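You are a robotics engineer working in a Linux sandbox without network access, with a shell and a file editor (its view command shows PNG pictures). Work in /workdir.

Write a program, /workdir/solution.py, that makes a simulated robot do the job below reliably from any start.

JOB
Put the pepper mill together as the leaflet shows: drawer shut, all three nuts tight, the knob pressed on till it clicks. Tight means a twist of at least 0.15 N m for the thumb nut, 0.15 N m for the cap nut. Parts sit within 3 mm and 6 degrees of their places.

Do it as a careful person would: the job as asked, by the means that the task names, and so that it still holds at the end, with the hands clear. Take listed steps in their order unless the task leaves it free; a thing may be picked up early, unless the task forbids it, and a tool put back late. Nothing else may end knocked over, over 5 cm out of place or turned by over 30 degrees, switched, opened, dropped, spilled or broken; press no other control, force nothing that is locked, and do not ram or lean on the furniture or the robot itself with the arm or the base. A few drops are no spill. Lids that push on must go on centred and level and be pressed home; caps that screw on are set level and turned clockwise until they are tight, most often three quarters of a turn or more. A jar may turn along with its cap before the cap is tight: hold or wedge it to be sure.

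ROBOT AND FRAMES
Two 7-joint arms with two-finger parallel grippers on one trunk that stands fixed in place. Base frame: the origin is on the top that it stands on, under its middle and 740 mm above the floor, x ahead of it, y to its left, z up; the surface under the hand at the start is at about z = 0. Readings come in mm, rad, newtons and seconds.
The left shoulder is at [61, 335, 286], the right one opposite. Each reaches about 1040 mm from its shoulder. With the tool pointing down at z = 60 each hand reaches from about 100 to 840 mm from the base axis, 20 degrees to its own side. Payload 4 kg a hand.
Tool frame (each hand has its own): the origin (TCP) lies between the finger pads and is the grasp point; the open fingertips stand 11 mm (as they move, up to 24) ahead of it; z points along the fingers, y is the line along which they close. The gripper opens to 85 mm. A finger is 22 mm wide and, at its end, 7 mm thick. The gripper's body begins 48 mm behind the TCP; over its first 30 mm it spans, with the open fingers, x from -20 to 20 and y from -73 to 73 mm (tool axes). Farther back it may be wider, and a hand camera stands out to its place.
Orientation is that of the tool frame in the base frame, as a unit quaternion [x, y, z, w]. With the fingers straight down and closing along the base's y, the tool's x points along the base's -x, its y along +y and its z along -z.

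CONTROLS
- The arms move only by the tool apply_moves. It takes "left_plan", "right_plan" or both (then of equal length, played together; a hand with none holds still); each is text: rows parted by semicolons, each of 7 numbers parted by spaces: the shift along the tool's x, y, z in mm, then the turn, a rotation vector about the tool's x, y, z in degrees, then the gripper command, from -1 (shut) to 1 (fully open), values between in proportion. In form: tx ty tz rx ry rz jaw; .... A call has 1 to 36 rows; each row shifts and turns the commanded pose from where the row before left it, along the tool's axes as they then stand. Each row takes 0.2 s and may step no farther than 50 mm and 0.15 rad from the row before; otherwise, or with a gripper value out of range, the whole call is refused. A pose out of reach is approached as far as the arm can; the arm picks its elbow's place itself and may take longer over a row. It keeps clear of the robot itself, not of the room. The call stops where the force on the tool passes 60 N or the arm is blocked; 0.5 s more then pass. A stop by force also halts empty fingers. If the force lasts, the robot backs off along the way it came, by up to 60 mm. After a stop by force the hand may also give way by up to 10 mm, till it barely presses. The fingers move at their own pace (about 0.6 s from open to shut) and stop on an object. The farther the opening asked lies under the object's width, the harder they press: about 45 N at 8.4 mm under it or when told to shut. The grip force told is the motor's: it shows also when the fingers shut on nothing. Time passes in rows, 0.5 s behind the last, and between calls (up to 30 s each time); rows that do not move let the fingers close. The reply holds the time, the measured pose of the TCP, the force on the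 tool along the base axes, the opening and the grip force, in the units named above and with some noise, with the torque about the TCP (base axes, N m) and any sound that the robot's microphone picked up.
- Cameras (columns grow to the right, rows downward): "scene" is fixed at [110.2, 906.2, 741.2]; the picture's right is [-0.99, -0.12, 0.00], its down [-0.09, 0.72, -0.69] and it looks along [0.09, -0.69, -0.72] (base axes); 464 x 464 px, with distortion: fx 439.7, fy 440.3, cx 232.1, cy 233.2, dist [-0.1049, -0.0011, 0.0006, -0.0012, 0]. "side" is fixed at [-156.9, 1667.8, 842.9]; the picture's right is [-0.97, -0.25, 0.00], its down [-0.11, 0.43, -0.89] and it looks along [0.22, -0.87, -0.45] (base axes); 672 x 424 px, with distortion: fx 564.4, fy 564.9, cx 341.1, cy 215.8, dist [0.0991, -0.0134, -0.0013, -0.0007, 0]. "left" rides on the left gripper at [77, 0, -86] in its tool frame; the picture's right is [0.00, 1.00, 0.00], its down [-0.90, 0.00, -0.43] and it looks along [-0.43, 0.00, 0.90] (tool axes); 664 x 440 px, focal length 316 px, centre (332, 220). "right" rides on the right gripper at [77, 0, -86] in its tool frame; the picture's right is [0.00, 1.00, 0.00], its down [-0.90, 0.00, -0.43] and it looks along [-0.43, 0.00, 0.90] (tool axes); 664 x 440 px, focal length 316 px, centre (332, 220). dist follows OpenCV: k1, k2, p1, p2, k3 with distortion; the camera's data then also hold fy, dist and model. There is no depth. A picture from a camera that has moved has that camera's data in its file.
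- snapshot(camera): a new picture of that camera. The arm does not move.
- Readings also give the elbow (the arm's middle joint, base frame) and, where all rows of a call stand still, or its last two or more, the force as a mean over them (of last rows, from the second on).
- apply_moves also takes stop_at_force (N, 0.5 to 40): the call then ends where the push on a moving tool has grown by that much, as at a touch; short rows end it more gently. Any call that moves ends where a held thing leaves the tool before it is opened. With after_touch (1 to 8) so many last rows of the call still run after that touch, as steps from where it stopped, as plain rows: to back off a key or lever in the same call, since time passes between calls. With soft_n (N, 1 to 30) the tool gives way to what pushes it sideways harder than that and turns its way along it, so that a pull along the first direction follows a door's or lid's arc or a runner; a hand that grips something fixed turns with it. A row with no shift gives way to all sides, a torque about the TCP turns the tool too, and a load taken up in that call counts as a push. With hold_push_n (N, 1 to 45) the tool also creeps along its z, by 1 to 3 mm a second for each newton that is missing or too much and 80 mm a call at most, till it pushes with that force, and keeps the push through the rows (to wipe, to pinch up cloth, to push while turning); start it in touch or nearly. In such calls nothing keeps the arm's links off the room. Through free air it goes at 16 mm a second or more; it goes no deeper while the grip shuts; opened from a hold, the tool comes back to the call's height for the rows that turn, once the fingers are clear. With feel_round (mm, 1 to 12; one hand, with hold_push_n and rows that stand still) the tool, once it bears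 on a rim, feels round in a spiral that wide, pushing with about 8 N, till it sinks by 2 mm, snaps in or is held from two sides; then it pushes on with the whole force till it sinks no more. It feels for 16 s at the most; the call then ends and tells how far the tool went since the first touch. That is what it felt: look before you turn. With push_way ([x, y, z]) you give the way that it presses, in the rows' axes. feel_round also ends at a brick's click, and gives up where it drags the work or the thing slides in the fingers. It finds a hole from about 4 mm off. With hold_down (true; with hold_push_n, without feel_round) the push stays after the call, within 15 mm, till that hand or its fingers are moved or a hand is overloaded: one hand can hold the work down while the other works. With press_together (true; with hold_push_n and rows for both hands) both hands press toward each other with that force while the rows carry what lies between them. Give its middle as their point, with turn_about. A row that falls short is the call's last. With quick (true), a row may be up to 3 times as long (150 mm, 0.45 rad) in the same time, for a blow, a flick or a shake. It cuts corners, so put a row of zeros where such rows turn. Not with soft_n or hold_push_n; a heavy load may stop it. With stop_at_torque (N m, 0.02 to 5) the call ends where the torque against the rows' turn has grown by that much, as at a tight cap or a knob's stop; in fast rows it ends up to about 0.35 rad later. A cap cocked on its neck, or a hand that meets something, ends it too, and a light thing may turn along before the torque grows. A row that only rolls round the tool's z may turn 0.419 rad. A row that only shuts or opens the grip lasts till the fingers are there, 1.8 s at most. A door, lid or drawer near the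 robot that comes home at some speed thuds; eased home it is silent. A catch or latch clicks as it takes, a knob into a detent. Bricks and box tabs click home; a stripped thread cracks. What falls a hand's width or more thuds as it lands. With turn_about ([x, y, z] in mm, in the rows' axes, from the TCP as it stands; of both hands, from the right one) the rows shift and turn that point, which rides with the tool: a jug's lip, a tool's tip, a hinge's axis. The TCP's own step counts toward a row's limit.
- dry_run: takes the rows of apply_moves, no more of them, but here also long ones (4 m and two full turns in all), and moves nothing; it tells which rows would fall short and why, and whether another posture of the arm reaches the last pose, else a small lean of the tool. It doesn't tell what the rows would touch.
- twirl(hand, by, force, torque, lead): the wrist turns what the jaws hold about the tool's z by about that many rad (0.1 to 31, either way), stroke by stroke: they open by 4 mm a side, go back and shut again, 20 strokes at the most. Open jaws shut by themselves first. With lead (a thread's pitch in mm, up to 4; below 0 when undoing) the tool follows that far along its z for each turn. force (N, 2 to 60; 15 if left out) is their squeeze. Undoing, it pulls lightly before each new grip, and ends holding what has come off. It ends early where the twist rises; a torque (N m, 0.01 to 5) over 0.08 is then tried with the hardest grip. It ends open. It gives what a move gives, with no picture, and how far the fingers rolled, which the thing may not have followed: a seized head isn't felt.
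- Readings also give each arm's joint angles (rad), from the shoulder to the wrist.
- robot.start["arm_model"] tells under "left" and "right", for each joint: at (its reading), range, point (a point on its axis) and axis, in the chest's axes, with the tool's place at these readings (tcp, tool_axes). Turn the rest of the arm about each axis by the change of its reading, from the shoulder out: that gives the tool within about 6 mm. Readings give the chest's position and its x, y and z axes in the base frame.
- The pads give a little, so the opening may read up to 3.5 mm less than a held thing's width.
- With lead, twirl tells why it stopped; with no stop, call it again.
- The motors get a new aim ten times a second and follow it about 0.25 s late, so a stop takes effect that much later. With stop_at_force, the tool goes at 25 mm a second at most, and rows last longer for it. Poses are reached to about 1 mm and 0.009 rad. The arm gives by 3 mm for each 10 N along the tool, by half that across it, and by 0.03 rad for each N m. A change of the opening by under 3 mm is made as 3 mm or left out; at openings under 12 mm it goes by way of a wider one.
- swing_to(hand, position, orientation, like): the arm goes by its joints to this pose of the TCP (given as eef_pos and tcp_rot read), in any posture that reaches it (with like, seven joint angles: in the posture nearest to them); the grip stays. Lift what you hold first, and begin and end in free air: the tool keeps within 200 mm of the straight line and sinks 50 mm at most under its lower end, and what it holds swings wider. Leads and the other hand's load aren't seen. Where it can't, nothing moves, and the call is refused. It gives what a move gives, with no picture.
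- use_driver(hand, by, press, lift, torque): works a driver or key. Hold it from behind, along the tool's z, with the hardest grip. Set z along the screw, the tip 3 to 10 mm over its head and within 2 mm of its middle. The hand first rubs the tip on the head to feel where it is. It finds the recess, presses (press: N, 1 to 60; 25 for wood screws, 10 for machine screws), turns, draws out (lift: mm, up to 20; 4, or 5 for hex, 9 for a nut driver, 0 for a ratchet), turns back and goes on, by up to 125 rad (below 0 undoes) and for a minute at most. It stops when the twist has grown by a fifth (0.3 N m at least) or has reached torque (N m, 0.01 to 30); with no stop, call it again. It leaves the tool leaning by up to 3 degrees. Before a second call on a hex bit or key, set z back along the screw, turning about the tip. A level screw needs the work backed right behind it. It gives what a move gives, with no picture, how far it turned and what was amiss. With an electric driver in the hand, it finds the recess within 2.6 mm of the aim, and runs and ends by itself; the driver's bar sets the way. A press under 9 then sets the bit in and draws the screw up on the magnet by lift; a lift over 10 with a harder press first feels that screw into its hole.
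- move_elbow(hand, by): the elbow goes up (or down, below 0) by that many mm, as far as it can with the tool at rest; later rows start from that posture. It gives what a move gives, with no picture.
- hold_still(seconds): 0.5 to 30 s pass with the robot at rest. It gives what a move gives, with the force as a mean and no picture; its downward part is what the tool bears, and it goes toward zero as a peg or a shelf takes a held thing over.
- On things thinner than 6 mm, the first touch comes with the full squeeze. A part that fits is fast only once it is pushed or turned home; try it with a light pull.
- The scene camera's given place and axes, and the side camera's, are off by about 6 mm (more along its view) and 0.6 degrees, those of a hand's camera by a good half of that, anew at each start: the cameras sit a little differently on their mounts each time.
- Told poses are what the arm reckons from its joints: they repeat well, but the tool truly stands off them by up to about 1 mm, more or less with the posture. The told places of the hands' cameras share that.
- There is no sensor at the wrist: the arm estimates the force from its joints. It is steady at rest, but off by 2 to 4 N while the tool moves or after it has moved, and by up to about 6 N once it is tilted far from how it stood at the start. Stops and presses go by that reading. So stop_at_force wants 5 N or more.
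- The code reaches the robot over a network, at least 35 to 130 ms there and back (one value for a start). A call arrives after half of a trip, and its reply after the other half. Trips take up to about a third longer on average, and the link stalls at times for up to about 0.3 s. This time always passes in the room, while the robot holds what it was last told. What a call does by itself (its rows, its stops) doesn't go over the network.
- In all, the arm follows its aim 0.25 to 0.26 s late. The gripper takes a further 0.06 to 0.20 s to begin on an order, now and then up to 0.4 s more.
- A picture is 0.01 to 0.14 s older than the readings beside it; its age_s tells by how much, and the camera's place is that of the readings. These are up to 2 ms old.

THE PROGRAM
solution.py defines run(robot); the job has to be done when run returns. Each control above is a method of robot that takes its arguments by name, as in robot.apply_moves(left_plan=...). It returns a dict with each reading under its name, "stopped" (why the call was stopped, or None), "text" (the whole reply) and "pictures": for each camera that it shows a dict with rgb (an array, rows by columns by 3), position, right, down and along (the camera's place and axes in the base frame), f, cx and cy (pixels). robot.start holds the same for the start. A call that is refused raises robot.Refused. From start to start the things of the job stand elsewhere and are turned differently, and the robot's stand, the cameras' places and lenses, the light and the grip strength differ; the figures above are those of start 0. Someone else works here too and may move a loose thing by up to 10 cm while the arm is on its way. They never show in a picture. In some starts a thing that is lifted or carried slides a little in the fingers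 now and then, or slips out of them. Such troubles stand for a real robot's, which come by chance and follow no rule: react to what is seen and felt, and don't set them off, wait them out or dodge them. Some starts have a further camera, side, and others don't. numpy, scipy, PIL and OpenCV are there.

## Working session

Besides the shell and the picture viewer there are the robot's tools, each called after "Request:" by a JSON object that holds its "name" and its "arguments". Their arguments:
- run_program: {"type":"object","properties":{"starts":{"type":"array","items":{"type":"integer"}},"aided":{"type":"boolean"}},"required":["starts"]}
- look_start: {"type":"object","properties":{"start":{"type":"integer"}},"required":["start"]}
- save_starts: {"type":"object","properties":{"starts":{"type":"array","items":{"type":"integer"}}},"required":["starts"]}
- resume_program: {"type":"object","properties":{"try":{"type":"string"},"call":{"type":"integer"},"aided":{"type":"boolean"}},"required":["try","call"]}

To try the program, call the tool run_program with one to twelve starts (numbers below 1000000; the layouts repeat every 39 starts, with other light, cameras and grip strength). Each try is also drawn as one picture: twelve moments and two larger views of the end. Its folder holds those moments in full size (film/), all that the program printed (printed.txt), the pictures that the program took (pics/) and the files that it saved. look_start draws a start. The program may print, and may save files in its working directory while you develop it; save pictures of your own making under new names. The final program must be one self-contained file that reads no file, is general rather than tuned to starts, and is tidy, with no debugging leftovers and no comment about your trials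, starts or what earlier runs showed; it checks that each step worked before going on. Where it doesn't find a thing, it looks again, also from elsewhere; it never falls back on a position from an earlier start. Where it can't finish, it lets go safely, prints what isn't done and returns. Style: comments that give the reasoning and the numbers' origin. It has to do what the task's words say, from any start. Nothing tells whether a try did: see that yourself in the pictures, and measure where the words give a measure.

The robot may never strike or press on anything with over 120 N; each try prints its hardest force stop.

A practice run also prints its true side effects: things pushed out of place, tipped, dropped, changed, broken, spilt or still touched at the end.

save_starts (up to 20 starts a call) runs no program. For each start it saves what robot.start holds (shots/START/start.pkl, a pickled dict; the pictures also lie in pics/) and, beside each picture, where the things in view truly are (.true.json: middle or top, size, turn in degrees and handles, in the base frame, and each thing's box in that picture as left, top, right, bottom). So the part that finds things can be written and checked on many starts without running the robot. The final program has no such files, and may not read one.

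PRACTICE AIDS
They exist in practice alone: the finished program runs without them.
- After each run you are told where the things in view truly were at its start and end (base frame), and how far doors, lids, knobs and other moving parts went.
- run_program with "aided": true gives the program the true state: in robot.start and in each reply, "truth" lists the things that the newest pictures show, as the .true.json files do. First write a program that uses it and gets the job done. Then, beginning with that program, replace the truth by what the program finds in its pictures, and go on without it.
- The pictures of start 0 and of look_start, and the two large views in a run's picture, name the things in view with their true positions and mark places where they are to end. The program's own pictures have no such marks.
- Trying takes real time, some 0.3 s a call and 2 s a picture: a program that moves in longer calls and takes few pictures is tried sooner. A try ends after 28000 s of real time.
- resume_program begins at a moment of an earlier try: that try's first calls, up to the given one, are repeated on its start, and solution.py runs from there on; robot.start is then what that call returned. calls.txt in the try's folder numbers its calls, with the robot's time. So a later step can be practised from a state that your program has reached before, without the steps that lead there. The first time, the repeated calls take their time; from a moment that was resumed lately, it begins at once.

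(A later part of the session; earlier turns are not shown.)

```bash
cd /workdir && cat src/00_head.py src/40_hand.py
```

```text
"""Puts the pepper mill together in the leaflet's order, seeing with the two hands' cameras.

The parts are found by colour and outline, then measured by fitting their edges in close pictures.
Each is lowered on the mill by touch and looked at again once it is let go. A step that misses is
tried afresh from where things then stand. The steps begin at build(), near the end of the file.
"""

import copy
import heapq
import itertools
from collections import namedtuple
from contextlib import contextmanager, suppress

import cv2
import numpy as np
from scipy import ndimage
from scipy.spatial.distance import cdist
from scipy.spatial.transform import Rotation

HANDS = ("left", "right")
X, Y, Z = np.eye(3)


# ----------------------------------------------------------------------------
# Poses: 4 x 4 matrices, in mm and (where given as numbers) degrees
# ----------------------------------------------------------------------------

def pose(place=(0, 0, 0), axes=np.eye(3)):
    T = np.eye(4)
    T[:3, :3], T[:3, 3] = axes, place
    return T


def shift(x=0.0, y=0.0, z=0.0):
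    return pose((x, y, z))


def turn(axis, degrees):
    return pose(axes=Rotation.from_rotvec(np.radians(degrees) * np.asarray(axis)).as_matrix())


def nudge(step):
    """The pose of a small step: three mm and a rotation vector in rad."""
    return pose(step[:3], Rotation.from_rotvec(step[3:]).as_matrix())


def step_of(T):
    return np.r_[T[:3, 3], Rotation.from_matrix(T[:3, :3]).as_rotvec()]


def inv(T):
    return pose(-T[:3, :3].T @ T[:3, 3], T[:3, :3].T)


def carry(T, points):
    return np.asarray(points, float) @ T[:3, :3].T + T[:3, 3]


def norm(v):
    return np.sqrt(np.square(v).sum(-1))


def unit(v):
    v = np.asarray(v, float)
    return v / np.maximum(norm(v), 1e-9)[..., None]


def heading(v):
    return np.degrees(np.arctan2(v[1], v[0]))


def wrap(degrees, period=360.0):
    return (degrees + period / 2) % period - period / 2


def lean(T):
    """Degrees between a pose's z and straight up."""
    return np.degrees(np.arccos(np.clip(T[2, 2], -1, 1)))


def standing(x, y, yaw=0.0, z=0.0):
    return shift(x, y, z) @ turn(Z, yaw)


def yaw_of(T):
    return heading(T[:3, 0])


def tool_down(place, yaw, tilt=0.0):
    """Fingers down, the camera's side of the hand toward the heading yaw; a tilt swings them that way."""
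    return pose(place) @ turn(Z, yaw) @ turn(X, 180) @ turn(Y, tilt)


# ----------------------------------------------------------------------------
# Moving the hands
# ----------------------------------------------------------------------------

class Trouble(Exception):
    """A step did not work as planned; it may be tried again."""


class Refusal(Trouble):
    """The robot would not make a move."""


class Stuck(Exception):
    """Trying again is of no use."""


class Room:
    """What is known of the table: the parts, the leaflet and both hands."""

    def __init__(self, robot):
        self.robot, self.readings = robot, robot.start
        self.parts, self.leaflet, self.berth = mill_parts(), None, None
        self.proven = []  # points where something has stood, so that there is table
        self.chance, self.misses = np.random.default_rng(0), 0
        self.case = self.parts["case"]
        self.mounts = {name: MOUNT.copy() for name in HANDS}
        self.tables = {}  # the table's colour in each hand's camera
        self.heard = ""   # the sounds that the microphone has picked up
        self.drawer_aim = 0.0  # mm to the side at which the drawer is aimed, once it has caught on the other
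        self.hands = [Hand(self, name) for name in HANDS]

    def other(self, hand):
        return self.hands[hand is self.hands[0]]

    def resting(self, but=()):
        """The parts whose places are known and that are in no hand."""
        held = [hand.load for hand in self.hands]
        return [p for p in self.parts.values() if p.found and p not in held and p not in but]

    def fitted(self):
        return [p for p in self.parts.values() if p.seat is not None]

    def set_pose(self, part, T):
        """A part's pose is new. If it is the case, what is fitted has moved with it."""
        part.pose = T
        for fitted in self.fitted():
            fitted.pose = self.case.pose @ fitted.seat

    def set_seat(self, part, seat):
        part.seat, part.pose = seat, self.case.pose @ seat

    @contextmanager
    def supposing(self, poses):
        """For planning: the parts stand at these poses for a while (None: they are gone)."""
        real = {part: (part.pose, part.found) for part in poses}
        try:
            for part, T in poses.items():
                part.pose, part.found = T, T is not None
            yield
        finally:
            for part in poses:
                part.pose, part.found = real[part]

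    def whim(self, count):
        """Chance costs that grow with each miss, so that a step isn't tried the same way again."""
        return 2.0 * self.misses * self.chance.random(count)

    def from_fixed(self, points):
        gap = from_mast(points)
        return gap if self.leaflet is None else np.minimum(gap, from_leaflet(points, self.leaflet))

    def from_furniture(self, points):
        return np.min([self.from_fixed(points)] + [hand.from_column(points) for hand in self.hands], 0)

    def clearance(self, hand, Q, carried, but=(), under_way=False):
        """Least free mm round an arm and what rides on its tool, for each row of joint angles.

        Parts are known to a mm or two, the room and the robot's own shape only to about 10. At work the
        fingers may come close to the table, and the other arm is sent away; under way both count in full.
        """
        centres, radii = hand.arm.balls(Q, carried)
        other, heights = self.other(hand), centres[..., 2]
        gap = np.minimum(self.from_fixed(centres), other.from_column(centres)) - 10
        gap[:, UPPER_BALLS:] = np.minimum(gap[:, UPPER_BALLS:], hand.from_column(centres[:, UPPER_BALLS:]) - 10)
        gap[:, :LINK_BALLS] -= 10  # the elbow strays a little from the planned posture
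        if under_way:
            gap = np.min([gap, heights, from_balls(centres, *other.arm.balls(other.joints[None], other.carried()))], 0)
        gap[heights - radii < 0.5] = -99
        low = heights - radii < 200
        for part in self.resting(but):
            gap[low] = np.minimum(gap[low], from_part(centres[low], part) - 1)
        return (gap - radii).min(1)


def load_balls(part, held):
    """Points all over a part's outside, in the frame of the tool that holds it."""
    return np.c_[carry(held, part.shape.sparse), np.zeros(len(part.shape.sparse))]


class Hand:
    """One arm with its gripper and camera."""

    def __init__(self, room, name):
        self.room, self.name, start = room, name, room.robot.start
        self.arm = Arm(start["arm_model"][name], np.array(start["chest position"]))
        # Rows go on from the commanded pose. The joints stick within 0.7 mm of it, so
        # correcting from the measured pose would only add that error a second time.
        self.aim = self.tool
        self.asked = 85.0      # the opening that the fingers are told
        self.load = None       # the part in the fingers
        self.held = None       # its pose in the tool frame
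        self.gripped = 0.0     # the opening with which it was taken
        self.way_out = None    # the place in free air from which it went in among things
        self.trail = []        # the postures from which its swings have started
        self.barred = []       # places to which it has found no way
        self.parked = False    # high up, out of the other hand's way
        self.steadying = False  # it holds the work for the other hand
        self.calibrated = False

    def reading(self, what):
        return np.array(self.room.readings[f"{self.name}_{what}"], float)

    @property
    def tool(self):
        return pose(self.reading("eef_pos"), Rotation.from_quat(self.reading("tcp_rot")).as_matrix())

    @property
    def joints(self):
        return self.reading("joint angles")

    @property
    def opening(self):
        return float(self.reading("width"))

    def from_column(self, points):
        return from_rod(points, self.arm.shoulder * (1, 1, 0), self.arm.shoulder, 50)

    def carried(self):
        balls = gripper_balls(max(self.opening, self.asked))
        return balls if self.load is None else np.r_[balls, load_balls(self.load, self.held)]

    def call(self, control, **arguments):
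        try:
            self.room.readings = getattr(self.room.robot, control)(**arguments)
        except self.room.robot.Refused as refusal:
            raise Refusal(f"{control} was refused: {refusal}") from None
        self.room.heard += "".join(line for line in self.room.readings["text"].split("\n") if "heard" in line)
        return self.room.readings

    def check_load(self):
        if self.load is not None and self.opening < 0.6 * self.gripped:
            part, self.load = self.load, None
            part.pose, part.found, part.unsure = self.tool @ self.held, False, True
            raise Trouble(f"the {part.name} has slipped out of the {self.name} hand")

    def rows(self, steps, **options):
        """Plays steps (mm and rad in the tool's axes); the reply of the last call made."""
        jaw = np.clip(self.asked / 42.5 - 1, -1, 1)
        text = [" ".join(f"{v:.4f}" for v in (*s[:3], *np.degrees(s[3:]), jaw)) for s in steps]
        for first in range(0, len(text), 36):
            reply = self.call("apply_moves", **{f"{self.name}_plan": "; ".join(text[first:first + 36])}, **options)
            if reply["stopped"]:
                break
        return reply

    def line(self, goal, pace=25.0, **options):
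        """Straight to a pose at pace mm a row; whether it got there without a stop."""
        start, whole = self.aim, step_of(inv(self.aim) @ goal)
        count = int(max(norm(whole[:3]) / pace, norm(whole[3:]) / 0.1)) + 1
        steps = [np.r_[Rotation.from_rotvec(-whole[3:] * i / count).apply(whole[:3]), whole[3:]] / count
                 for i in range(count)]
        stopped = self.rows(steps, **options)["stopped"]
        self.aim = goal
        if stopped:  # the commanded pose stays on the line, as far along as the tool got
            way = whole * (1, 1, 1, 1e4, 1e4, 1e4)
            self.aim = start @ nudge(whole * (step_of(inv(start) @ self.tool) @ way) / (whole @ way + 1e-9))
        self.check_load()
        return not stopped

    def reach(self, goal, what):
        """Brings the open fingers round a thing, slowly enough to stop at a light touch."""
        if not self.line(goal, 4, stop_at_force=10):
            raise Trouble(f"the fingers met something on their way to {what}")

    def fingers(self, opening):
        opening = min(opening, 85.0)
        if opening != self.asked:
            self.asked = opening
            self.rows([np.zeros(6)])

    def look(self, place=None):
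        if place is not None and not np.allclose(place, self.aim, atol=0.01):
            self.line(place, 15)
        self.line(self.aim)  # a row at rest, as the picture is up to 0.14 s older than the readings
        picture = self.room.robot.snapshot(camera=self.name)["pictures"][self.name]
        return View(picture["rgb"], self.name, self.tool, self.opening, self.room.mounts)

    def effort(self, Q, start=None):
        """Seconds to get to each posture: a swing takes 2.9 s for each rad of the joint that goes farthest."""
        return 2.9 * np.abs(Q - (self.joints if start is None else start)).max(-1)

    def stations(self, start, goal, more):
        """Postures to go by: over both ends, drawn in toward the shoulder, and so many more at random."""
        ends = self.arm.chain(np.array([start, goal]))[2]
        above = [shift(z=z - T[2, 3]) @ T for T in ends for z in (160, 220, 300, 400) if z > T[2, 3] + 5]
        outs = [heading(T[:3, 3] - self.arm.hand * T[:3, 2] - self.arm.shoulder) for T in ends]
        drawn_in = [self.outward(out, radius, z) for out in outs for radius, z in ((270, 240), (250, 420), (420, 400))]
        Q, usable = self.arm.solve(above + drawn_in)
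        Q[len(above):, 6] = np.repeat(np.linspace(start[6], goal[6], 4)[1:3], 3)
        Q = np.r_[[start, goal], Q[usable]]
        chance = self.room.chance
        spread = chance.random((more, 1)) * (0.6, 0.5, 0, 0.5, 0.4, 0.4, 1.0)
        others = Q[chance.integers(np.resize([2, len(Q)], more))] + chance.normal(size=(more, 7)) * spread
        return np.r_[Q, np.clip(others, *self.arm.limits.T)]

    def route(self, goal, spare, more):
        """Postures that lead to the goal's, the joints moving evenly between them, with so many mm to spare."""
        nodes, carried = self.stations(self.joints, goal, more), self.carried()
        at_ends = self.room.clearance(self, nodes[:2], carried, under_way=True)

        def clear(Q):  # near an end that has less room, it is enough to be gaining some
            wanted = (at_ends - 1 + 50 * np.abs(Q[:, None] - nodes[:2])[..., :6].max(-1)).min(1)
            return self.room.clearance(self, Q, carried, under_way=True) > np.minimum(wanted, spare)

        queue, done = [(0.0, 0.0, [0])], set(np.flatnonzero(~clear(nodes)))
        while queue:
            _, spent, path = heapq.heappop(queue)
            here, a, b = path[-1], nodes[path[-2:][0]], nodes[path[-1]]
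            count = int(max(np.abs(b - a)[:6].max() / 0.025, abs(b[6] - a[6]) / 0.12)) + 2
            if here in done or not clear(np.linspace(a, b, count)).all():
                continue
            if here == 1:
                return nodes[path]
            done.add(here)
            for k in set(range(len(nodes))) - done:
                cost = spent + 0.8 + self.effort(nodes[k], b)
                heapq.heappush(queue, (cost + self.effort(goal, nodes[k]), cost, path + [k]))
        return None

    def swing(self, path):
        for a, b in zip(path, path[1:]):
            # Over 1.3 rad an arc would leave the 200 mm within which swing_to keeps to even joint moves.
            for q in np.linspace(a, b, int(max(np.abs(b - a)[:6].max() / 1.3, abs(b[6] - a[6]) / 2.8)) + 2)[1:]:
                T, start = self.arm.chain(q[None])[2][0], self.joints
                stopped = self.call("swing_to", hand=self.name, position=T[:3, 3].tolist(), like=q.tolist(),
                                    orientation=Rotation.from_matrix(T[:3, :3]).as_quat().tolist())["stopped"]
                self.aim, self.parked = self.tool if stopped else T, False
                self.trail.append(start)
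                self.check_load()
                if stopped:
                    raise Trouble(f"the {self.name} hand was stopped on its way: {stopped}")

    def back_out(self):
        if self.way_out is not None and norm(self.way_out - self.aim[:3, 3]) > 4:
            self.line(pose(self.way_out, self.aim[:3, :3]))
        self.way_out = None

    def retreat(self):
        """Goes back by one swing if that way is still clear, as the robot has allowed it before."""
        if self.trail:
            *earlier, last = self.trail
            gaps = self.room.clearance(self, np.linspace(self.joints, last, 50), self.carried(), under_way=True)
            if gaps.min() > min(gaps[0] - 1, 10):
                with suppress(Refusal):
                    self.swing([self.joints, last])
                    self.trail = earlier

    def posture(self, goal):
        Q, usable = self.arm.solve(goal)
        if not usable[0]:
            raise Trouble(f"a pose is out of the {self.name} hand's reach")
        return Q[0]

    def travel(self, goal):
        """Through free air to a posture. Swings keep the planned postures; rows would not."""
        self.back_out()
        # The robot refuses ways that pass close by itself; a wider one may do.
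        for spare, more in ((15, 0), (35, 120), (55, 160), (15, 160), (5, 160)):
            path = self.route(goal, spare, more)
            if path is not None:
                try:
                    return self.swing(path)
                except Refusal:
                    if more:
                        self.retreat()
        self.barred.append(self.arm.chain(goal[None])[2][0, :3, 3])
        raise Trouble(f"no clear way for the {self.name} hand")

    def rate(self, tools, carried, but=()):
        """Postures for poses of the tool, and their clearance: far below zero where out of reach."""
        Q, usable = self.arm.solve(tools, spare=0.04)
        gaps = np.full(len(Q), -999.0)
        if usable.any():
            gaps[usable] = self.room.clearance(self, Q[usable], carried, but)
        return Q, gaps

    def outward(self, bearing, radius, z, tilt=0.0):
        """A pose of the tool on a bearing from its shoulder, with the camera outermost."""
        return tool_down(carry(standing(*self.arm.shoulder[:2], bearing), (radius, 0, z)), bearing, tilt)

    def park(self, work):
        """Goes high up, as far as need be from the postures in which the other arm is to work."""
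        other, bearings = self.room.other(self), np.sign(self.arm.shoulder[1]) * np.arange(-45, 61, 15)
        Q, usable = self.arm.solve([self.outward(bearing, *place) for bearing in bearings
                                    for place in ((240, 420, 0), (190, 560, 20))])
        Q[:, 6] = np.clip(0, self.joints[6] - 1, self.joints[6] + 1)
        Q = np.r_[[self.joints], Q[usable & (self.room.clearance(self, Q, self.carried()) > 20)]]
        centres, radii = self.arm.balls(Q, self.carried())
        apart = (from_balls(centres, *other.arm.balls(work, other.carried())) - radii)[:, 5:].min(1)
        # A working elbow strays by up to 200 mm. The upper arms' roots, which can't make way, are left out.
        costs = self.effort(Q) + np.maximum(240 - apart, 0) ** 2 / 600
        costs[0] += -15 if self.parked else 999
        if costs.argmin():
            self.travel(Q[costs.argmin()])
            self.parked = True

    def go(self, goal):
        """Travels to a pose, the other hand out of the way; what follows is undone by going back to that pose."""
        posture, other = self.posture(goal), self.room.other(self)
        self.back_out()
        if not other.steadying:
            other.park(np.linspace(self.joints, posture, 4))
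        self.travel(posture)
        self.way_out = goal[:3, 3]
```

```bash
cd /workdir && cat src/80_steps.py | head -260
```

```text
# ----------------------------------------------------------------------------
# Where the mill is built, and how the two hands share it
# ----------------------------------------------------------------------------

DRAWER_OUT = 106.0  # mm from home at which the drawer's back is just clear of the case's foot
CAGE = 26.0         # an opening that leaves the crank's 20 mm end a little play


def drawer_at(room, out, up):
    return room.case.pose @ shift(0, -out, up) @ room.parts["drawer"].goal


def turning_grip(hand, part, T):
    """The tool's pose round a nut. Strokes go half a turn clockwise, so the wrist starts wound the other way."""
    yaw = heading(T[:3, 3] - hand.arm.shoulder) + 75
    return tool_down(T[:3, 3] + part.tips * Z, yaw) @ shift(z=-tip_ahead(part.holds[0].width))


def sweep(hand, part):
    """The postures of an arm that rolls its hand all round over a nut's place; None if it can't."""
    Q, usable = hand.arm.solve(turning_grip(hand, part, hand.room.case.pose @ part.goal), spare=0.06)
    Q = np.repeat(Q, 25, 0)
    Q[:, 6] = np.linspace(-3, 3, 25)
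    mill = [hand.room.case, *hand.room.fitted()]
    return Q if usable[0] and hand.room.clearance(hand, Q, gripper_balls(34), mill).min() > 5 else None


def turners(room, nut):
    """The hands that can turn a nut, the better first. Turning swings the elbow some 200 mm to either side."""
    ranked = []
    for hand in room.hands:
        Q = sweep(hand, nut)
        if Q is not None:
            points = hand.arm.chain(Q[:1])[0][0]
            wall, reach = from_leaflet(points[3], room.leaflet), norm(points[6, :2] - points[0, :2])
            if wall > 250:
                ranked.append((max(350 - wall, 0) + abs(reach - 450) / 2, hand.name, hand))
    return [hand for *_, hand in sorted(ranked)]


def turner_of(room, nut):
    hands = turners(room, nut)
    if not hands:
        raise Trouble(f"no hand has room to turn the {nut.name}")
    return hands[room.misses // 2 % len(hands)]


def crank_plan(room, first=0.0):
    """Who turns the cap nut, the crank's heading on the case meanwhile, and the other tool's pose on the crank."""
    cap, crank = room.parts["cap nut"], room.parts["crank"]
    grips = [shift(CRANK_REACH) @ turn(Z, aside) @ tool_down((-4, 0, -2), 180, tilt) @ shift(z=-tip_ahead(CAGE))
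             for tilt in (80, 72, 88) for aside in (0, 20, -20)]
    ways = list(itertools.product(first + np.arange(-180, 180, 15), grips))
    tools = np.array([room.case.pose @ crank.goal @ turn(Z, yaw) @ grip for yaw, grip in ways])
    plans = []
    for rank, turner in enumerate(turners(room, cap)):
        holder, balls = room.other(turner), gripper_balls(CAGE + 20)
        rated = [holder.rate(tools @ shift(z=-back), balls, [room.case, *room.fitted()]) for back in (0, NEAR)]
        centres, radii = holder.arm.balls(rated[0][0], gripper_balls(CAGE))
        apart = (from_balls(centres, *turner.arm.balls(sweep(turner, cap), gripper_balls(34))) - radii).min(1)
        gaps = np.min([apart, rated[0][1], rated[1][1]], 0)
        plans += [(5 * min(gap, 15) - abs(yaw - first) - 30 * (yaw != first) - 40 * rank, turner, yaw, grip)
                  for (yaw, grip), gap in zip(ways, gaps) if gap > 4]
    return best(plans)[1:] if plans else None


def in_the_way(room, T):
    """The loose parts in the drawer's lane before that pose of the case, or too close to be taken once it is there."""
    parts = []
    for part in room.resting([room.case]):
        points = carry(inv(T) @ part.pose, part.shape.sparse)
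        if (part.name != "drawer" and from_box(points, *LANE).min() < 12
                or T is not room.case.pose and from_box(points, *FOOT).min() < (45 if part.symmetry else 25)):
            parts.append(part)
    return parts


def workable(room, T):
    """Whether every step can be done with the case in that pose."""
    case, drawer = room.case, room.parts["drawer"]
    grasp = fitting_grasps(drawer)[0]
    if room.from_furniture(carry(T, block((-55, 0, 55), (-196, -130, -62, 0, 62), (10, 60)))).min() < 20:
        return False
    with room.supposing({case: T, **dict.fromkeys(in_the_way(room, T))}):
        tools = [drawer_at(room, out, up) @ grasp.tool for out, up in ((DRAWER_OUT, 0), (0, 0), (-DRAWER_OUT, 132))]
        return (any(np.isfinite(reach_in(hand, drawer, tools, grasp.width, [case])).all() for hand in room.hands)
                and all(turners(room, room.parts[f"thumb nut {k}"]) for k in (1, 2)) and crank_plan(room) is not None)


def berths(room):
    """Poses of the case in which the mill can be built, from the least work to get it there to the most."""
    here = room.case.pose
    places = np.r_[[here[:3, 3]], block(np.arange(150, 520, 30), np.arange(-240, 241, 30), [0])]
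    stretch = np.max([np.abs(norm(places[:, :2] - hand.arm.shoulder[:2]) - 480) for hand in room.hands], 0)
    free = room.from_furniture(places)
    usable = (stretch < 195) & (free > 85) & (from_table_edge(room, places) > 50)
    cramped = np.maximum(stretch - 150, 0) / 12 + np.maximum(120 - free, 0) / 20
    options = [(cramped[0] + 4 * len(in_the_way(room, here)), here)] if stretch[0] < 205 else []
    for k, yaw in itertools.product(np.flatnonzero(usable), range(-180, 180, 30)):
        T = standing(*places[k, :2], yaw_of(here) + yaw)
        work = 8 + cramped[k] + norm(places[k] - here[:3, 3]) / 100 + abs(yaw) / 90 + 4 * len(in_the_way(room, T))
        options.append((work + room.whim(1)[0] / 4, T))
    return (T for _, T in sorted(options, key=lambda option: option[0]) if workable(room, T))


def case_carrier(room, T):
    """A hand and a grip that can take the case where it stands and set it down in that pose."""
    with room.supposing(dict.fromkeys(in_the_way(room, T))):
        for hand, grasp, _ in ranked_grasps(room, room.case):
            if np.isfinite(reach_in(hand, room.case, [T @ grasp.tool], grasp.width)[0]):
                return hand, grasp
    return None


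def make_room(room):
    """Brings the case to where both hands can work on it, if it isn't there, and clears the drawer's lane."""
    for _ in range(10):
        if room.berth is None or np.abs(room.berth - room.case.pose)[:3].sum() < 20 \
                and abs(yaw_of(inv(room.berth) @ room.case.pose)) < 10:
            room.berth = next((T for T in berths(room) if T is room.case.pose or case_carrier(room, T)), None)
        if room.berth is None:
            break
        parts = in_the_way(room, room.berth)
        if parts:
            restage(room, parts[room.chance.integers(len(parts))])
        elif room.berth is room.case.pose:
            return
        else:
            T, room.berth = room.berth, None
            carrier = case_carrier(room, T)
            if carrier:
                take(room, carrier[0], room.case, carrier[1])
                put_down(room, carrier[0], T)
    raise Trouble("no place where the drawer can go into the case")


# ----------------------------------------------------------------------------
# The leaflet's steps. Each can be run again after a miss and goes on from where things stand.
# ----------------------------------------------------------------------------

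TIGHT = 0.15          # N m, as the job asks
TWIST = TIGHT + 0.18  # with a margin for the wrist's reading, which is off by up to 0.15 while the arm moves

# Where to try next when a part catches on an edge: rings 0.7 mm apart, which is about the parts' play.
PECKS = [radius * np.array([np.cos(angle), np.sin(angle), 0])
         for radius, count in ((0.7, 5), (1.4, 8), (2.1, 8)) for angle in np.arange(count) * 2 * np.pi / count]


def sight_work(room, hand, place=None):
    """One picture shows both the case and the load, so that the camera's own error drops out between them."""
    view = hand.look(place)
    sits = sight_load(hand, view)
    sight_case(room, view)
    if not sits:
        raise Trouble(f"the {hand.load.name} has slid in the fingers")


def enter_drawer(room, hand):
    """Brings the drawer's back 16 mm into the case; it meets the opening at 96 mm from home."""
    def at(out, up, aside=0.0, askew=0.0):
        back = shift(y=hand.load.shape.high[1])
        turned_about_back = back @ turn(Z, askew) @ inv(back)
        return drawer_at(room, out, up) @ shift(room.drawer_aim + aside) @ turned_about_back @ inv(hand.held)

    hand.go(at(-DRAWER_OUT, 132))  # from before the case its camera sees too little of it
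    sight_work(room, hand)
    hand.go(at(DRAWER_OUT, 75))
    hand.line(at(DRAWER_OUT, 6), 15)
    # The case gives way at 3 to 5 N, which the force's reading doesn't tell from its own error. So it is watched.
    watcher = post_watcher(room, hand, at(0, 0))
    share, before = watch_case(room, watcher, room.case.pose)
    if not sight_load(hand, hand.look()):
        raise Trouble("the drawer has slid in the fingers")
    # The height of its back is only known to 4 mm, so that comes down from above on the case's jutting foot.
    # Sideways it has 1 mm of play, which the arm's own error uses up. So one corner goes in first, 6 mm deep and
    # well clear of its side, and is laid against that; the other then clears its own. That takes up 3 mm of error.
    for step in ((99.5, 6, -2.5), (99.5, 0.5, -2.5), (93.5, 0.5, -2.5, 5), (93.5, 0.5, 2.5, 5), (89, 0.5, 2.5)):
        hand.line(at(*step), 3)
    unstopped = hand.line(at(80, 0.5), 3, stop_at_force=7)
    pushed = inv(before) @ watch_case(room, watcher, before)[1] if share > 0.4 else np.eye(4)
    if not unstopped or pushed[1, 3] > 4.5:
        hand.line(at(DRAWER_OUT, 2), 10)
        room.drawer_aim -= np.clip(yaw_of(pushed) / 2, -2, 2)  # the case turns away on the side that is met
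        room.set_pose(room.case, room.case.pose @ pushed)
        room.case.unsure = True
        raise Trouble("the drawer has caught")


def slide_drawer(room):
    drawer = room.parts["drawer"]
    if drawer.seat is None:
        # Lying against the case, as after a miss, it hides which end of that is the open one.
        if from_part(carry(drawer.pose, drawer.shape.sparse), room.case).min() < 10:
            room.case.unsure = True
            restage(room, drawer)
        make_room(room)
        hand = fetch(room, drawer, lambda held: [drawer_at(room, DRAWER_OUT, 0)])
        enter_drawer(room, hand)
        for out, pace in ((14, 6), (-1, 2)):
            hand.line(drawer_at(room, out, 0) @ shift(room.drawer_aim) @ inv(hand.held), pace)
        let_go(hand)
        room.set_seat(drawer, drawer.goal)
        hand.way_out, room.berth = hand.aim[:3, 3] + 60 * Z, None
    shut_drawer(room)


def shut_drawer(room):
    """Looks whether the drawer is home, and if it isn't, pushes it there by its knob."""
    drawer, mill = room.parts["drawer"], [room.case, *room.fitted()]
    grasp = fitting_grasps(drawer)[0]
    hand = min(room.hands, key=lambda h: reach_in(h, drawer, [drawer.pose @ grasp.tool], grasp.width, mill)[0])
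    drawer.done = False
    for _ in range(3):
        hand.go(drawer.pose @ grasp.tool @ shift(z=-60))
        hand.fingers(60)
        view = hand.look()
        sight_case(room, view, [shift(y=pushed) for pushed in range(10, 111, 10)])
        seat = check_fitted(room, hand, view, drawer, (0.3, 8, 0, 0, 0, 0),
                            [shift(y=-out) @ drawer.goal for out in range(0, 60, 3)])
        room.set_seat(drawer, seat)
        if drawer.goal[1, 3] - seat[1, 3] < 1.2:
            drawer.done = True
            return
        hand.fingers(grasp.width + SPARE)
        hand.line(drawer.pose @ grasp.tool @ shift(z=-55))
        hand.reach(drawer.pose @ grasp.tool, "the drawer's knob")
        hand.fingers(0)
        hand.line(drawer_at(room, -1.5, 0) @ grasp.tool, 2)
        hand.fingers(grasp.width + SPARE)
        room.set_seat(drawer, drawer.goal)
        hand.way_out = hand.aim[:3, 3] + 60 * Z
    raise Trouble("the drawer does not shut")


def lower(hand, goal, within, tries):
    """Lowers the load toward a pose by touch, trying beside where it catches; how high over it that ends."""
    part, centre, aside, lowest, pecks = hand.load, np.zeros(3), np.zeros(3), np.inf, None
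    for count in range(tries):
        # The crank's square has 7 degrees of play, so its tries are also turned a little.
        twist = 4 * ((count + 1) % 3 - 1) if part.name == "crank" else 0
        tool = pose(aside) @ goal @ turn(Z, twist) @ inv(hand.held)
        hand.line(shift(z=hand.aim[2, 3] - tool[2, 3] + (4 if count else -3)) @ tool)
        hand.line(shift(z=-3) @ tool, 1.2, stop_at_force=6)
        if within < hand.tool[2, 3] - tool[2, 3] < part.ledges[-1] - goal[2, 3] - 5:  # past all edges it only rubs
            hand.line(shift(z=-4) @ tool, 1.2, stop_at_force=12)
        height = hand.tool[2, 3] - tool[2, 3]
        if height < within:
            break
        if height < lowest - 0.5:  # on a chamfer or on the next edge: go on round here, first the same way
            onward = 0.3 * unit(aside - centre)
            lowest, centre, pecks = height, aside, itertools.cycle(sorted(PECKS, key=lambda peck: norm(peck - onward)))
        aside = centre + next(pecks)
    return height


def bring(room, part, seat, within=2.5):
    """Fetches a part and lowers it on the mill. seat() is its pose on the case, by the latest picture."""
    def goals(held):  # a round part is so turned that the fingers close across the line of the posts
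```

```bash
cd /workdir && cat src/80_steps.py | tail -n +261; cat src/90_run.py
```

```text
        spins = [0] if part.symmetry == 360 else np.array([0, 180]) - (0 if part.symmetry else yaw_of(inv(held)))
        return [room.case.pose @ seat() @ turn(Z, spin) for spin in spins]

    hand = fetch(room, part, goals)
    k = reach_in(hand, part, goals(hand.held) @ inv(hand.held), hand.gripped, [room.case, *room.fitted()]).argmin()

    def at(height):
        T = goals(hand.held)[k]
        return shift(z=height - T[2, 3]) @ T @ inv(hand.held)

    top = max(carry(p.pose, p.shape.hull)[:, 2].max() for p in [room.case, *room.fitted()])
    hand.go(at(top + 20))
    sight_work(room, hand)
    for tries in (8, 24):
        sight_work(room, hand, at(part.ledges[0] + 8))
        height = lower(hand, goals(hand.held)[k], within, tries)
        if height < within:
            return hand, height
        hand.line(shift(z=at(part.ledges[0] + 4)[2, 3] - hand.aim[2, 3]) @ hand.aim, 4)
    raise Trouble(f"the {part.name} catches {height:.0f} mm over its place")


def leave(room, hand, seat):
    """Lets go of a part on the mill and looks whether it stays as it should."""
    part = hand.load
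    let_go(hand, 10)
    room.set_seat(part, seat)
    hand.back_out()
    view = hand.look()
    sight_case(room, view)
    # Its height has been felt, which tells it better than a picture does. The crank's end hangs down.
    seats = [seat @ turn(Y, droop) for droop in ((0, 5, 10) if part.name == "crank" else (0,))]
    check_fitted(room, hand, view, part, (1, 1, 0.5, 1, 1, 3 * bool(part.symmetry)), seats)


def on_shaft(room, part, yaw=0.0):
    """A part's place on the case, centred on the shaft's top as that stands; the bridge must meet the posts too."""
    return standing(*room.parts["shaft"].seat[:2, 3] / (2 if part.name == "bridge" else 1), yaw, part.goal[2, 3])


def stack(room, name):
    """The parts that are simply set in or on: ring burr, shaft, hopper, bridge and spacer."""
    part = room.parts[name]

    def seat():
        return on_shaft(room, part) if SHAFT_TOP in part.ledges else part.goal

    if part.seat is None:
        hand, _ = bring(room, part, seat)
        if name == "bridge":  # the crank will lean the shaft toward +x, so the bridge's play is taken up the other way
            hand.line(pose(-1.2 * room.case.pose[:3, 0] + Z) @ hand.aim, 0.6)
        leave(room, hand, seat())
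    part.done = True


def start_nut(room, nut):
    def seat():
        return on_shaft(room, nut) if SHAFT_TOP in nut.ledges else nut.goal

    if nut.seat is None:
        hand, height = bring(room, nut, seat, RUN_DOWN + 1.6)
        leave(room, hand, shift(z=height) @ seat())


def twist_borne(hand):
    """Twists a nut clockwise with the hardest grip; the N m that it bears at rest, once the pads have crept."""
    hand.fingers(0)
    hand.line(hand.aim @ turn(Z, 22))
    twisted = hand.reading("wrist_torque")[2]
    hand.fingers(34)  # the arm stays at rest, so the reading's own error drops out
    return twisted - hand.reading("wrist_torque")[2]


def screw_down(room, hand, nut, tight=True):
    """Turns a nut down till it is tight, or else only till it is nearly on its seat."""
    whole, stopped, hard_turns = 2 * np.pi * RUN_DOWN, "", 0
    # A tight thumb nut may take the mill round with it. The cap nut doesn't, as the shaft turns freely in the case.
    turns = [nut.goal @ turn(Z, -angle) @ inv(nut.goal) for angle in range(8, 270, 8) if POST_TOP in nut.ledges]
    for _ in range(12):
        hand.go(turning_grip(hand, nut, nut.pose) @ shift(z=-30))
        hand.fingers(34)
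        view, before = hand.look(), room.case.pose
        sight_case(room, view, turns)
        seated = check_fitted(room, hand, view, nut, (0.4, 0.4, 3, 0, 0, 0))[2, 3] - nut.goal[2, 3] < 3
        felt = "torque asked" in stopped or "too hard" in stopped or yaw_of(inv(before) @ room.case.pose) < -8
        to_run = whole + (4 if tight else -4.5) - nut.wound
        if to_run < 1 and not tight:
            return
        hand.reach(turning_grip(hand, nut, nut.pose), f"the {nut.name}")
        # The twist is proven by the wrist's reading, by the whole mill turning along on the table (at about
        # 0.45 N m), or by the hardest grip slipping (at 0.01 N m for each newton, so at 0.22 with half the
        # nominal 45 N). That it must have done after four hard calls, as they make more turns than the 3 mm
        # of thread that the picture leaves in doubt.
        if seated and hard_turns and (felt or hard_turns > 3 or twist_borne(hand) > TIGHT):
            nut.done = True
            return
        # While the nut runs freely, a lighter grip drags the case about less.
        running = to_run > (7 if felt else 1) and not hard_turns
        force, by = (30, min(to_run, 31)) if running else (60, 5.5)
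        reply = hand.call("twirl", hand=hand.name, by=float(by), force=force, torque=TWIST, lead=1.0)
        hand.aim, hand.asked, stopped = hand.tool, hand.opening, reply["stopped"] or ""
        nut.wound, hard_turns = nut.wound + reply["fingers rolled"], hard_turns + (not running)
        left = max(whole - nut.wound, 0) / (2 * np.pi)
        room.set_seat(nut, shift(z=nut.goal[2, 3] + left - nut.seat[2, 3]) @ nut.seat)
    raise Trouble(f"the {nut.name} does not get tight")


def thumb_nuts(room):
    """The bridge rocks on the hopper's rim, so the first nut is only drawn tight when the second is down too."""
    first, second = room.parts["thumb nut 1"], room.parts["thumb nut 2"]
    for nut, tight in ((first, False), (second, True), (first, True)):
        if not nut.done:
            start_nut(room, nut)
            screw_down(room, turner_of(room, nut), nut, tight)


def set_square(room, hand, yaw):
    """Feels for the flats of the shaft's square and turns them to that heading on the case."""
    def at(angle, back=0.0):
        place = carry(room.parts["shaft"].pose, (0, 0, SQUARE_FOOT + 2.5 - SHAFT_FOOT))
        return tool_down(place, angle) @ shift(z=-tip_ahead(8) - back)

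    middle = angle = heading(room.case.pose[:3, 3] - hand.arm.shoulder)
    guesses, misfit = middle + np.arange(-45, 45), np.zeros(90)
    hand.go(at(angle, NEAR))
    hand.fingers(20)
    sight_case(room, hand.look())
    for _ in range(8):
        hand.reach(at(angle), "the shaft")
        hand.fingers(0)
        if hand.opening < 7.5:  # across the flats, within 4 degrees
            hand.line(at(angle + wrap(yaw_of(room.case.pose) + yaw - angle, 90)))
            return hand.fingers(20)
        off = np.radians(guesses - angle)
        misfit = misfit / 2 + (7 * (np.abs(np.cos(off)) + np.abs(np.sin(off))) - hand.opening) ** 2
        angle = guesses[misfit.argmin()]
        hand.fingers(20)
    raise Trouble("the flats of the shaft's square are not to be felt")


def planned(room, first=0.0):
    plan = crank_plan(room, first)
    if plan is None:
        raise Trouble("the hands have no room to hold the crank and turn the cap nut")
    return plan


def fit_crank(room):
    crank = room.parts["crank"]
    if crank.seat is None:
        hand, yaw, _ = planned(room)
        set_square(room, hand, yaw)
        leave(room, bring(room, crank, lambda: on_shaft(room, crank, yaw))[0], on_shaft(room, crank, yaw))
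    crank.done = True


def turn_crank(room, hand, yaw):
    """Turns the crank by its hub to a heading on the case; returns the place of its pin there."""
    crank = room.parts["crank"]
    pin = (CRANK_REACH, 0, crank.shape.high[2] - 2)
    for _ in range(7):
        view = look_down(room, hand, carry(crank.seat, pin))
        sight_crank(room, view)
        # Rolling by rows swings the elbow out, so the way is made in parts, each about the arm's own bearing.
        now, bearing = yaw_of(crank.seat), heading(crank.pose[:3, 3] - hand.arm.shoulder)
        by = np.clip(wrap(yaw - now), -70, 70)
        if abs(by) < 2:
            return sight_tip(room, view, carry(crank.seat, pin))
        grasp = min(fitting_grasps(crank), key=lambda g: abs(wrap(yaw_of(crank.pose @ g.tool) + by / 2 - bearing)))
        hand.go(crank.pose @ grasp.tool @ shift(z=-NEAR - 10))
        hand.reach(crank.pose @ grasp.tool, "the crank")
        hand.fingers(grasp.width - 4)
        room.set_seat(crank, crank_at(now + by))
        hand.line(crank.pose @ grasp.tool)
        hand.fingers(40)
    raise Trouble("the crank does not turn")


def fit_cap(room):
    """The shaft would turn along with the cap nut, so the other hand's fingers stand round the crank's end."""
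    cap, crank = room.parts["cap nut"], room.parts["crank"]
    if cap.done:
        return
    if cap.seat is None:  # under the crank's weight the shaft has leant over
        view = look_down(room, turner_of(room, cap), SHAFT_TOP * Z)
        sight_crank(room, view)
        room.set_seat(room.parts["shaft"], shift(*sight_tip(room, view, SQUARE_TOP * Z)[:2], SHAFT_FOOT))
        start_nut(room, cap)
    turner, yaw, grip = planned(room, yaw_of(crank.seat))
    turn_crank(room, turner, yaw)
    holder = room.other(turner)
    holder.go(crank.pose @ grip @ shift(z=-NEAR))
    holder.fingers(CAGE + 20)
    holder.reach(crank.pose @ grip, "the crank's end")
    holder.fingers(CAGE)
    holder.steadying = True
    try:
        screw_down(room, turner, cap)
    finally:
        holder.steadying = False
        holder.fingers(CAGE + 20)
        turner.park(holder.joints[None])
        holder.back_out()


def fit_knob(room):
    """The crank is first laid along the bridge, as the leaflet draws it."""
    knob, cap = room.parts["knob"], room.parts["cap nut"]
    if knob.seat is None:
        seat, room.heard = shift(*turn_crank(room, turner_of(room, cap), 0.0)[:2], SQUARE_TOP), ""
        hand, height = bring(room, knob, lambda: seat, 10)
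        leave(room, hand, shift(z=height) @ seat)
    # Along the knob's sides the pads would slide, so the shut fingertips press on its top.
    for force in (28, 38):  # push fits take 24 N at the most
        if "snap" not in room.heard:
            hand = min(turners(room, cap) or room.hands, key=lambda h: h.parked)
            top = np.r_[knob.pose[:2, 3], SQUARE_TOP + knob.shape.high[2]]
            tool = tool_down(top, heading(top - hand.arm.shoulder)) @ shift(z=-tip_ahead(0))
            hand.go(tool @ shift(z=-NEAR))
            hand.fingers(0)
            hand.line(tool @ shift(z=-12), 10)
            hand.line(tool @ shift(z=force / 2), 1, stop_at_force=force)  # the arm gives 3 mm for 10 N
            hand.back_out()
    if "snap" not in room.heard:
        raise Trouble("the knob has not clicked")
    room.set_seat(knob, shift(*knob.seat[:2, 3], SQUARE_TOP))
    knob.done = True


def attempt(room, step, *arguments, tries=14):
    """Runs a step. After a miss the hands set down what they hold, lost parts are sought, and it runs again."""
    for room.misses in range(tries):
        try:
            for hand in room.hands:
                if hand.load:
                    unload(room, hand)
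            if room.leaflet is not None:
                locate(room)
            return step(room, *arguments)
        except Trouble as trouble:
            print(f"{step.__name__}: {trouble}")
    raise Stuck(f"{tries} tries at {step.__name__} have failed")


def build(room):
    attempt(room, first_look, tries=2)
    # A hand that can't get all round the case where it first stands is calibrated on it once it has been moved.
    for step in (calibrate, make_room, calibrate, slide_drawer):
        attempt(room, step)
    for name in ("ring burr", "shaft", "hopper", "bridge"):
        attempt(room, stack, name)
    attempt(room, thumb_nuts)
    attempt(room, stack, "spacer")
    for step in (fit_crank, fit_cap, fit_knob, shut_drawer):
        attempt(room, step)


def run(robot):
    room = Room(robot)
    try:
        build(room)
    except Stuck as why:
        print(f"Stopping, as {why}. Not done:",
              ", ".join(p.name for p in room.parts.values() if not p.done and p is not room.case))
    for hand in room.hands:
        try:
            if hand.load:
                unload(room, hand)
            hand.park(room.other(hand).joints[None])
        except (Trouble, Stuck) as trouble:
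            print(trouble)
```

```bash
cd /workdir && cat src/70_handle.py
```

```text
# ----------------------------------------------------------------------------
# Taking parts up and putting them down
# ----------------------------------------------------------------------------

FAR, NEAR = 100.0, 40.0  # mm back along the fingers from which a part is looked at before it is gripped
SPARE = 16.0             # the fingers come down this much wider than the part

Grasp = namedtuple("Grasp", "tool width")  # the tool's pose in the part's frame


def fitting_grasps(part):
    """The grips from straight above with which a part can be put into the mill."""
    point, width, across = part.holds[0]
    yaws = np.arange(0, 360, 15) if across is None else heading(across) + np.array([-90, 90])
    if part.name == "drawer":  # with the camera over it, the drawer would hide the case
        yaws = yaws[:1]
    return [Grasp(tool_down((*point[:2], part.tips), yaw) @ shift(z=-tip_ahead(width)), width) for yaw in yaws]


def any_grasps(part):
    """All grips with level pads on a part as it stands or lies, each with the tool's tilt."""
    small = part.shape.radius < 20  # about as long as wide, so that even lying it can be gripped from any side
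    for point, width, across in part.holds:
        line = np.cross(Z, part.pose[:3, 2]) if across is None else part.pose[:3, :3] @ across
        if abs(line[2]) > 0.3:
            continue
        for yaw in heading(line) + np.arange(-90, 270, 15 if small or norm(line) < 0.3 else 180):
            upright = tool_down(carry(part.pose, point), yaw)
            if small:
                span = carry(inv(upright) @ part.pose, part.shape.hull)[:, 1]
                upright, width = upright @ shift(y=(span.min() + span.max()) / 2), round(np.ptp(span))
            # Off the pads' middle, the fingers keep clear of the table or of something close by.
            for tilt, (aside, deep) in itertools.product((0, 15, -15, 30, -30, -40, 45, 60, 70),
                                                         ((0, 5), (0, 2.5), (7, 5), (7, 1.5), (-6, 2.5))):
                tool = upright @ turn(Y, tilt) @ shift(np.copysign(1, tilt) * aside, 0, deep - tip_ahead(width))
                yield Grasp(inv(part.pose) @ tool, width), tilt


def reach_in(hand, part, tools, width, but=()):
    """What each pose of the fingers round a part costs, in seconds; endless where they can't get in."""
    balls = gripper_balls(min(width + SPARE, 85))
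    rated = [hand.rate(np.array(tools) @ shift(z=-back), balls, [part, *but]) for back in (0, 20, NEAR)]
    Q, gaps = rated[-1][0], np.min([gaps for _, gaps in rated], 0)
    # A tight fit between neighbours, and a wrist wound far round, are worth some seconds to avoid.
    return np.where(gaps > part.margin, hand.effort(Q) + np.abs(Q[:, 6]) + 0.5 * np.maximum(15 - gaps, 0), np.inf)


def fits_round(part, grasp):
    """Whether the part itself leaves room for the open fingers on their way in, and for the hand behind them."""
    points, tip = carry(inv(grasp.tool), part.shape.samples[:, 0]), tip_ahead(grasp.width)
    aside, out, back = np.abs(points[:, 0]), np.abs(points[:, 1]) - grasp.width / 2, tip - points[:, 2]
    under_fingers = (aside < 10.5) & (out > SPARE / 2 - 3) & (out < SPARE / 2 + 8) & (back > 0)
    return not (under_fingers | (aside < 20) & (out < 35) & (back > 62) | (aside < 40) & (back > 80)).any()


def rate_grasps(hand, part, grasps):
    tools, widths = (np.array(c) for c in zip(*grasps))
    costs = np.where([fits_round(part, grasp) for grasp in grasps], hand.room.whim(len(grasps)), np.inf)
    costs += 20 * sum(norm(place[:2] - part.pose[:2, 3]) < 100 for place in hand.barred)  # so the other hand tries
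    for width in set(widths):
        same = widths == width
        costs[same] += reach_in(hand, part, part.pose @ tools[same], width)
    return costs


def take(room, hand, part, grasp):
    """Looks at a part twice on the way in, grips it and lifts it."""
    def at(back):
        return part.pose @ grasp.tool @ shift(z=-back)

    hand.back_out()
    hand.fingers(grasp.width + SPARE)
    backs = (FAR, NEAR) if hand.rate(at(FAR), hand.carried())[1][0] > 5 else (NEAR,)
    hand.go(at(backs[0]))
    for back in backs:
        planned = at(0)
        sight_loose(room, hand.look(at(back)), part)
        if norm((inv(planned) @ at(0))[:3, 3]) > 15 or lean(inv(planned) @ at(0)) > 10 \
                or abs(yaw_of(inv(planned) @ at(0))) > 20 or np.isinf(rate_grasps(hand, part, [grasp])[0]):
            raise Trouble(f"the {part.name} or a neighbour of it has been moved")
    hand.line(at(NEAR - 5))
    hand.way_out = at(NEAR)[:3, 3]
    try:
        hand.reach(at(0), f"the {part.name}")
        hand.fingers(0)
        if not -4.5 < hand.opening - grasp.width < 2:
            hand.fingers(grasp.width + SPARE)
            part.note_absent()
            raise Trouble(f"the fingers did not close on the {part.name} as they should")
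    except Trouble:
        part.unsure, part.margin = True, min(part.margin + 2, 5)
        raise
    hand.load, hand.gripped, part.margin, part.absences = part, hand.opening, 0.5, []
    # The pads have centred the part between them; along the other two axes it is where it stood.
    off = (inv(hand.tool) @ at(0))[:3, 3]
    hand.held = shift(off[0], 0, off[2]) @ inv(grasp.tool)
    hand.back_out()


def let_go(hand, spare=SPARE):
    part, hand.load = hand.load, None
    part.pose = hand.tool @ hand.held
    hand.fingers(hand.gripped + spare)


def put_down(room, hand, T):
    """Sets the load on the table in that pose, by touch."""
    part = hand.load
    hand.go(T @ inv(hand.held) @ shift(z=-NEAR))
    sight_load(hand, hand.look())
    hand.line(shift(z=10) @ T @ inv(hand.held), 10)
    hand.line(shift(z=-2) @ T @ inv(hand.held), 1.5, stop_at_force=6)
    let_go(hand)
    room.set_pose(part, T)
    hand.back_out()
    part.unsure = lean(hand.tool @ turn(X, 180)) > 25 or lean(T) > 20  # so it may have tipped or rolled
    part.unsure |= sight_loose(room, hand.look(), part) < 0.75
    locate(room)


def from_table_edge(room, points):
    """How far within the stretch of table that is proven by what stands or stood on it."""
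    room.proven += [p.pose[:2, 3] for p in room.resting()]
    feet = [(0, 0)] + [hand.arm.shoulder[:2] for hand in room.hands]
    ends = carry(room.leaflet, [(0, LEAFLET_HALF, 0), (0, -LEAFLET_HALF, 0)])[:, :2]
    hull = cv2.convexHull(np.r_[room.proven + feet, ends].astype(np.float32))
    return np.array([cv2.pointPolygonTest(hull, (float(x), float(y)), True) for x, y, _ in points])


# In the case's frame: its foot, and the lane before it in which the drawer and the fingers on its knob come in.
FOOT = np.array([-62, -62, -99]), np.array([62, 62, 999])
LANE = np.array([-49, -196, -99]), np.array([49, -62, 999])


def elbow_room(room, part, points):
    """Free mm round points where a part might be set down, the mill's own place kept free too."""
    gaps = [from_part(points, p) - 15 * (p is room.case) for p in room.resting([part])]
    if room.berth is not None:
        local = carry(inv(room.berth), points)
        gaps += [from_box(local, *FOOT) - 30] + [from_box(local, *LANE)] * (part.name != "drawer")
    return np.min(gaps + [room.from_furniture(points) - 10], 0)


def free_places(room, part, attitude, near, takers):
    """Poses on the table, leaning as the attitude does, from which the part can be taken again; and their costs.

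    takers: the pairs of a hand and a grip that it is meant for; without a grip, easy reach is enough.
    """
    attitude = on_table(part, pose(axes=attitude[:3, :3]) @ pose(-part.shape.middle))
    grid = block(np.arange(50, 700, 25), np.arange(-600, 601, 25), [5])
    least = (part.shape.high - part.shape.middle)[:2].min()
    grid = grid[(elbow_room(room, part, grid) > least + 18) & (from_table_edge(room, grid) > least - 15)]
    poses = np.reshape([standing(x, y, yaw) @ attitude for x, y, _ in grid for yaw in range(0, 360, 30)], (-1, 4, 4))
    corners = block(*np.linspace(part.shape.low, part.shape.high, 3).T)
    gaps = elbow_room(room, part, corners @ poses[:, :3, :3].transpose(0, 2, 1) + poses[:, None, :3, 3]).min(1)
    roomy = 50 if lean(attitude) < 20 else 150  # to turn it up, the hand must come in aslant
    costs = norm(poses[:, :2, 3] - near[:2]) / 50 + 0.15 * np.maximum(roomy - gaps, 0) + room.whim(len(poses))
    easy = {hand: np.abs(norm(poses[:, :2, 3] - hand.arm.shoulder[:2]) - 490) < 190 for hand, _ in takers}
    order = [k for k in np.argsort(costs) if gaps[k] > 18 and any(near_enough[k] for near_enough in easy.values())]
    poses, costs = poses[order[:1200]], costs[order[:1200]]
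    if len(poses) and takers[0][1] is not None:
        costs += np.min([reach_in(hand, part, poses @ grasp.tool, grasp.width) for hand, grasp in takers], 0) / 2
    return poses[np.isfinite(costs)], costs[np.isfinite(costs)]


def place_for(hand, part, grasp, poses, costs):
    """The best of these poses to which the hand can bring the part in that grip, if any."""
    costs = costs + reach_in(hand, part, poses @ grasp.tool, grasp.width)
    return poses[costs.argmin()] if np.isfinite(costs).any() else None


def ranked_grasps(room, part):
    """Hand, grip and tilt for each way to take a part that is open, the best first."""
    grasps, tilts = zip(*any_grasps(part))
    costs = np.array([rate_grasps(hand, part, grasps) for hand in room.hands]) + np.abs(tilts) / 6
    order = zip(*np.unravel_index(np.argsort(costs, None, kind="stable"), costs.shape))
    return [(room.hands[h], grasps[k], tilts[k]) for h, k in order if np.isfinite(costs[h, k])]


def restage(room, part, takers=(), neighbours=True):
    """Moves a part to a free place where the takers can get at it; one that lies is turned up on the way."""
    rest = part.rest_in(part.pose)
    if rest is not UPRIGHT or not takers:
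        takers = [(hand, None) for hand in dict(takers) or room.hands]
    # Where it lies too cramped for a grip that turns it up, it is first moved as it lies.
    backs = sorted({rest.back, 0}, reverse=True)
    for back, (hand, grasp, tilt) in itertools.product(backs, ranked_grasps(room, part)):
        for after in {tilt + back, tilt - back}:
            attitude = tool_down((0, 0, 0), 0, after) @ inv(grasp.tool)
            if -45 < after < 78 and abs(lean(attitude) - rest.tipped + back) < 6:
                T = place_for(hand, part, grasp, *free_places(room, part, attitude, part.pose[:3, 3], takers))
                if T is not None:
                    take(room, hand, part, grasp)
                    return put_down(room, hand, T)
    loose = [p for p in room.resting([part, room.case, *room.fitted()]) if norm((p.pose - part.pose)[:3, 3]) < 180]
    if not (neighbours and loose):
        part.unsure, part.margin = True, 0.5
        raise Trouble(f"no way to move the {part.name}")
    restage(room, loose[np.argmin([norm((p.pose - part.pose)[:3, 3]) for p in loose] + 20 * room.whim(len(loose)))],
            neighbours=False)


def unload(room, hand):
    """Sets down what a hand still holds after a miss, as it stood or lay before, to take it afresh."""
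    part = hand.load
    hand.back_out()
    places = free_places(room, part, part.pose, hand.aim[:3, 3], [(hand, None)])
    T = place_for(hand, part, Grasp(inv(hand.held), hand.gripped), *places)
    put_down(room, hand, part.pose if T is None else T)


def fetch(room, part, goals):
    """Takes a part in a grip that can fit it. goals(held) gives the part's poses at the mill, one of which must do."""
    mill = [room.case, *room.fitted()]
    for _ in range(6):
        grasps = fitting_grasps(part)
        there = np.array([[reach_in(hand, part, [T @ g.tool for T in goals(inv(g.tool))], g.width, mill).min()
                           for g in grasps[:2]] * (len(grasps) // len(grasps[:2])) for hand in room.hands])
        if np.isinf(there).all():
            raise Trouble(f"no hand reaches the place of the {part.name}")
        costs = there / 4 + [rate_grasps(hand, part, grasps) for hand in room.hands]
        if lean(part.pose) < 20 and np.isfinite(costs.min()):
            h, k = np.unravel_index(costs.argmin(), costs.shape)
            take(room, room.hands[h], part, grasps[k])
            return room.hands[h]
        restage(room, part, [(room.hands[h], grasps[k]) for h, k in np.argwhere(np.isfinite(there))
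                             if part.symmetry or k % 6 == 0])
    raise Trouble(f"the {part.name} can't be got into a grip that fits it")
```

```bash
cd /workdir && cat src/*.py > solution.py && cp solution.py /tmp/final_b.py && rm -rf /tmp/src025 && cp -r src /tmp/src025 && python3 -c "import ast;ast.parse(open('solution.py').read())" && grep -nE "truth|open\(|pickle|\.save|imwrite|start [0-9]|trial" solution.py | head; python3 -m pyflakes solution.py 2>&1 | head
```

```text
python3.13: No module named pyflakes
```

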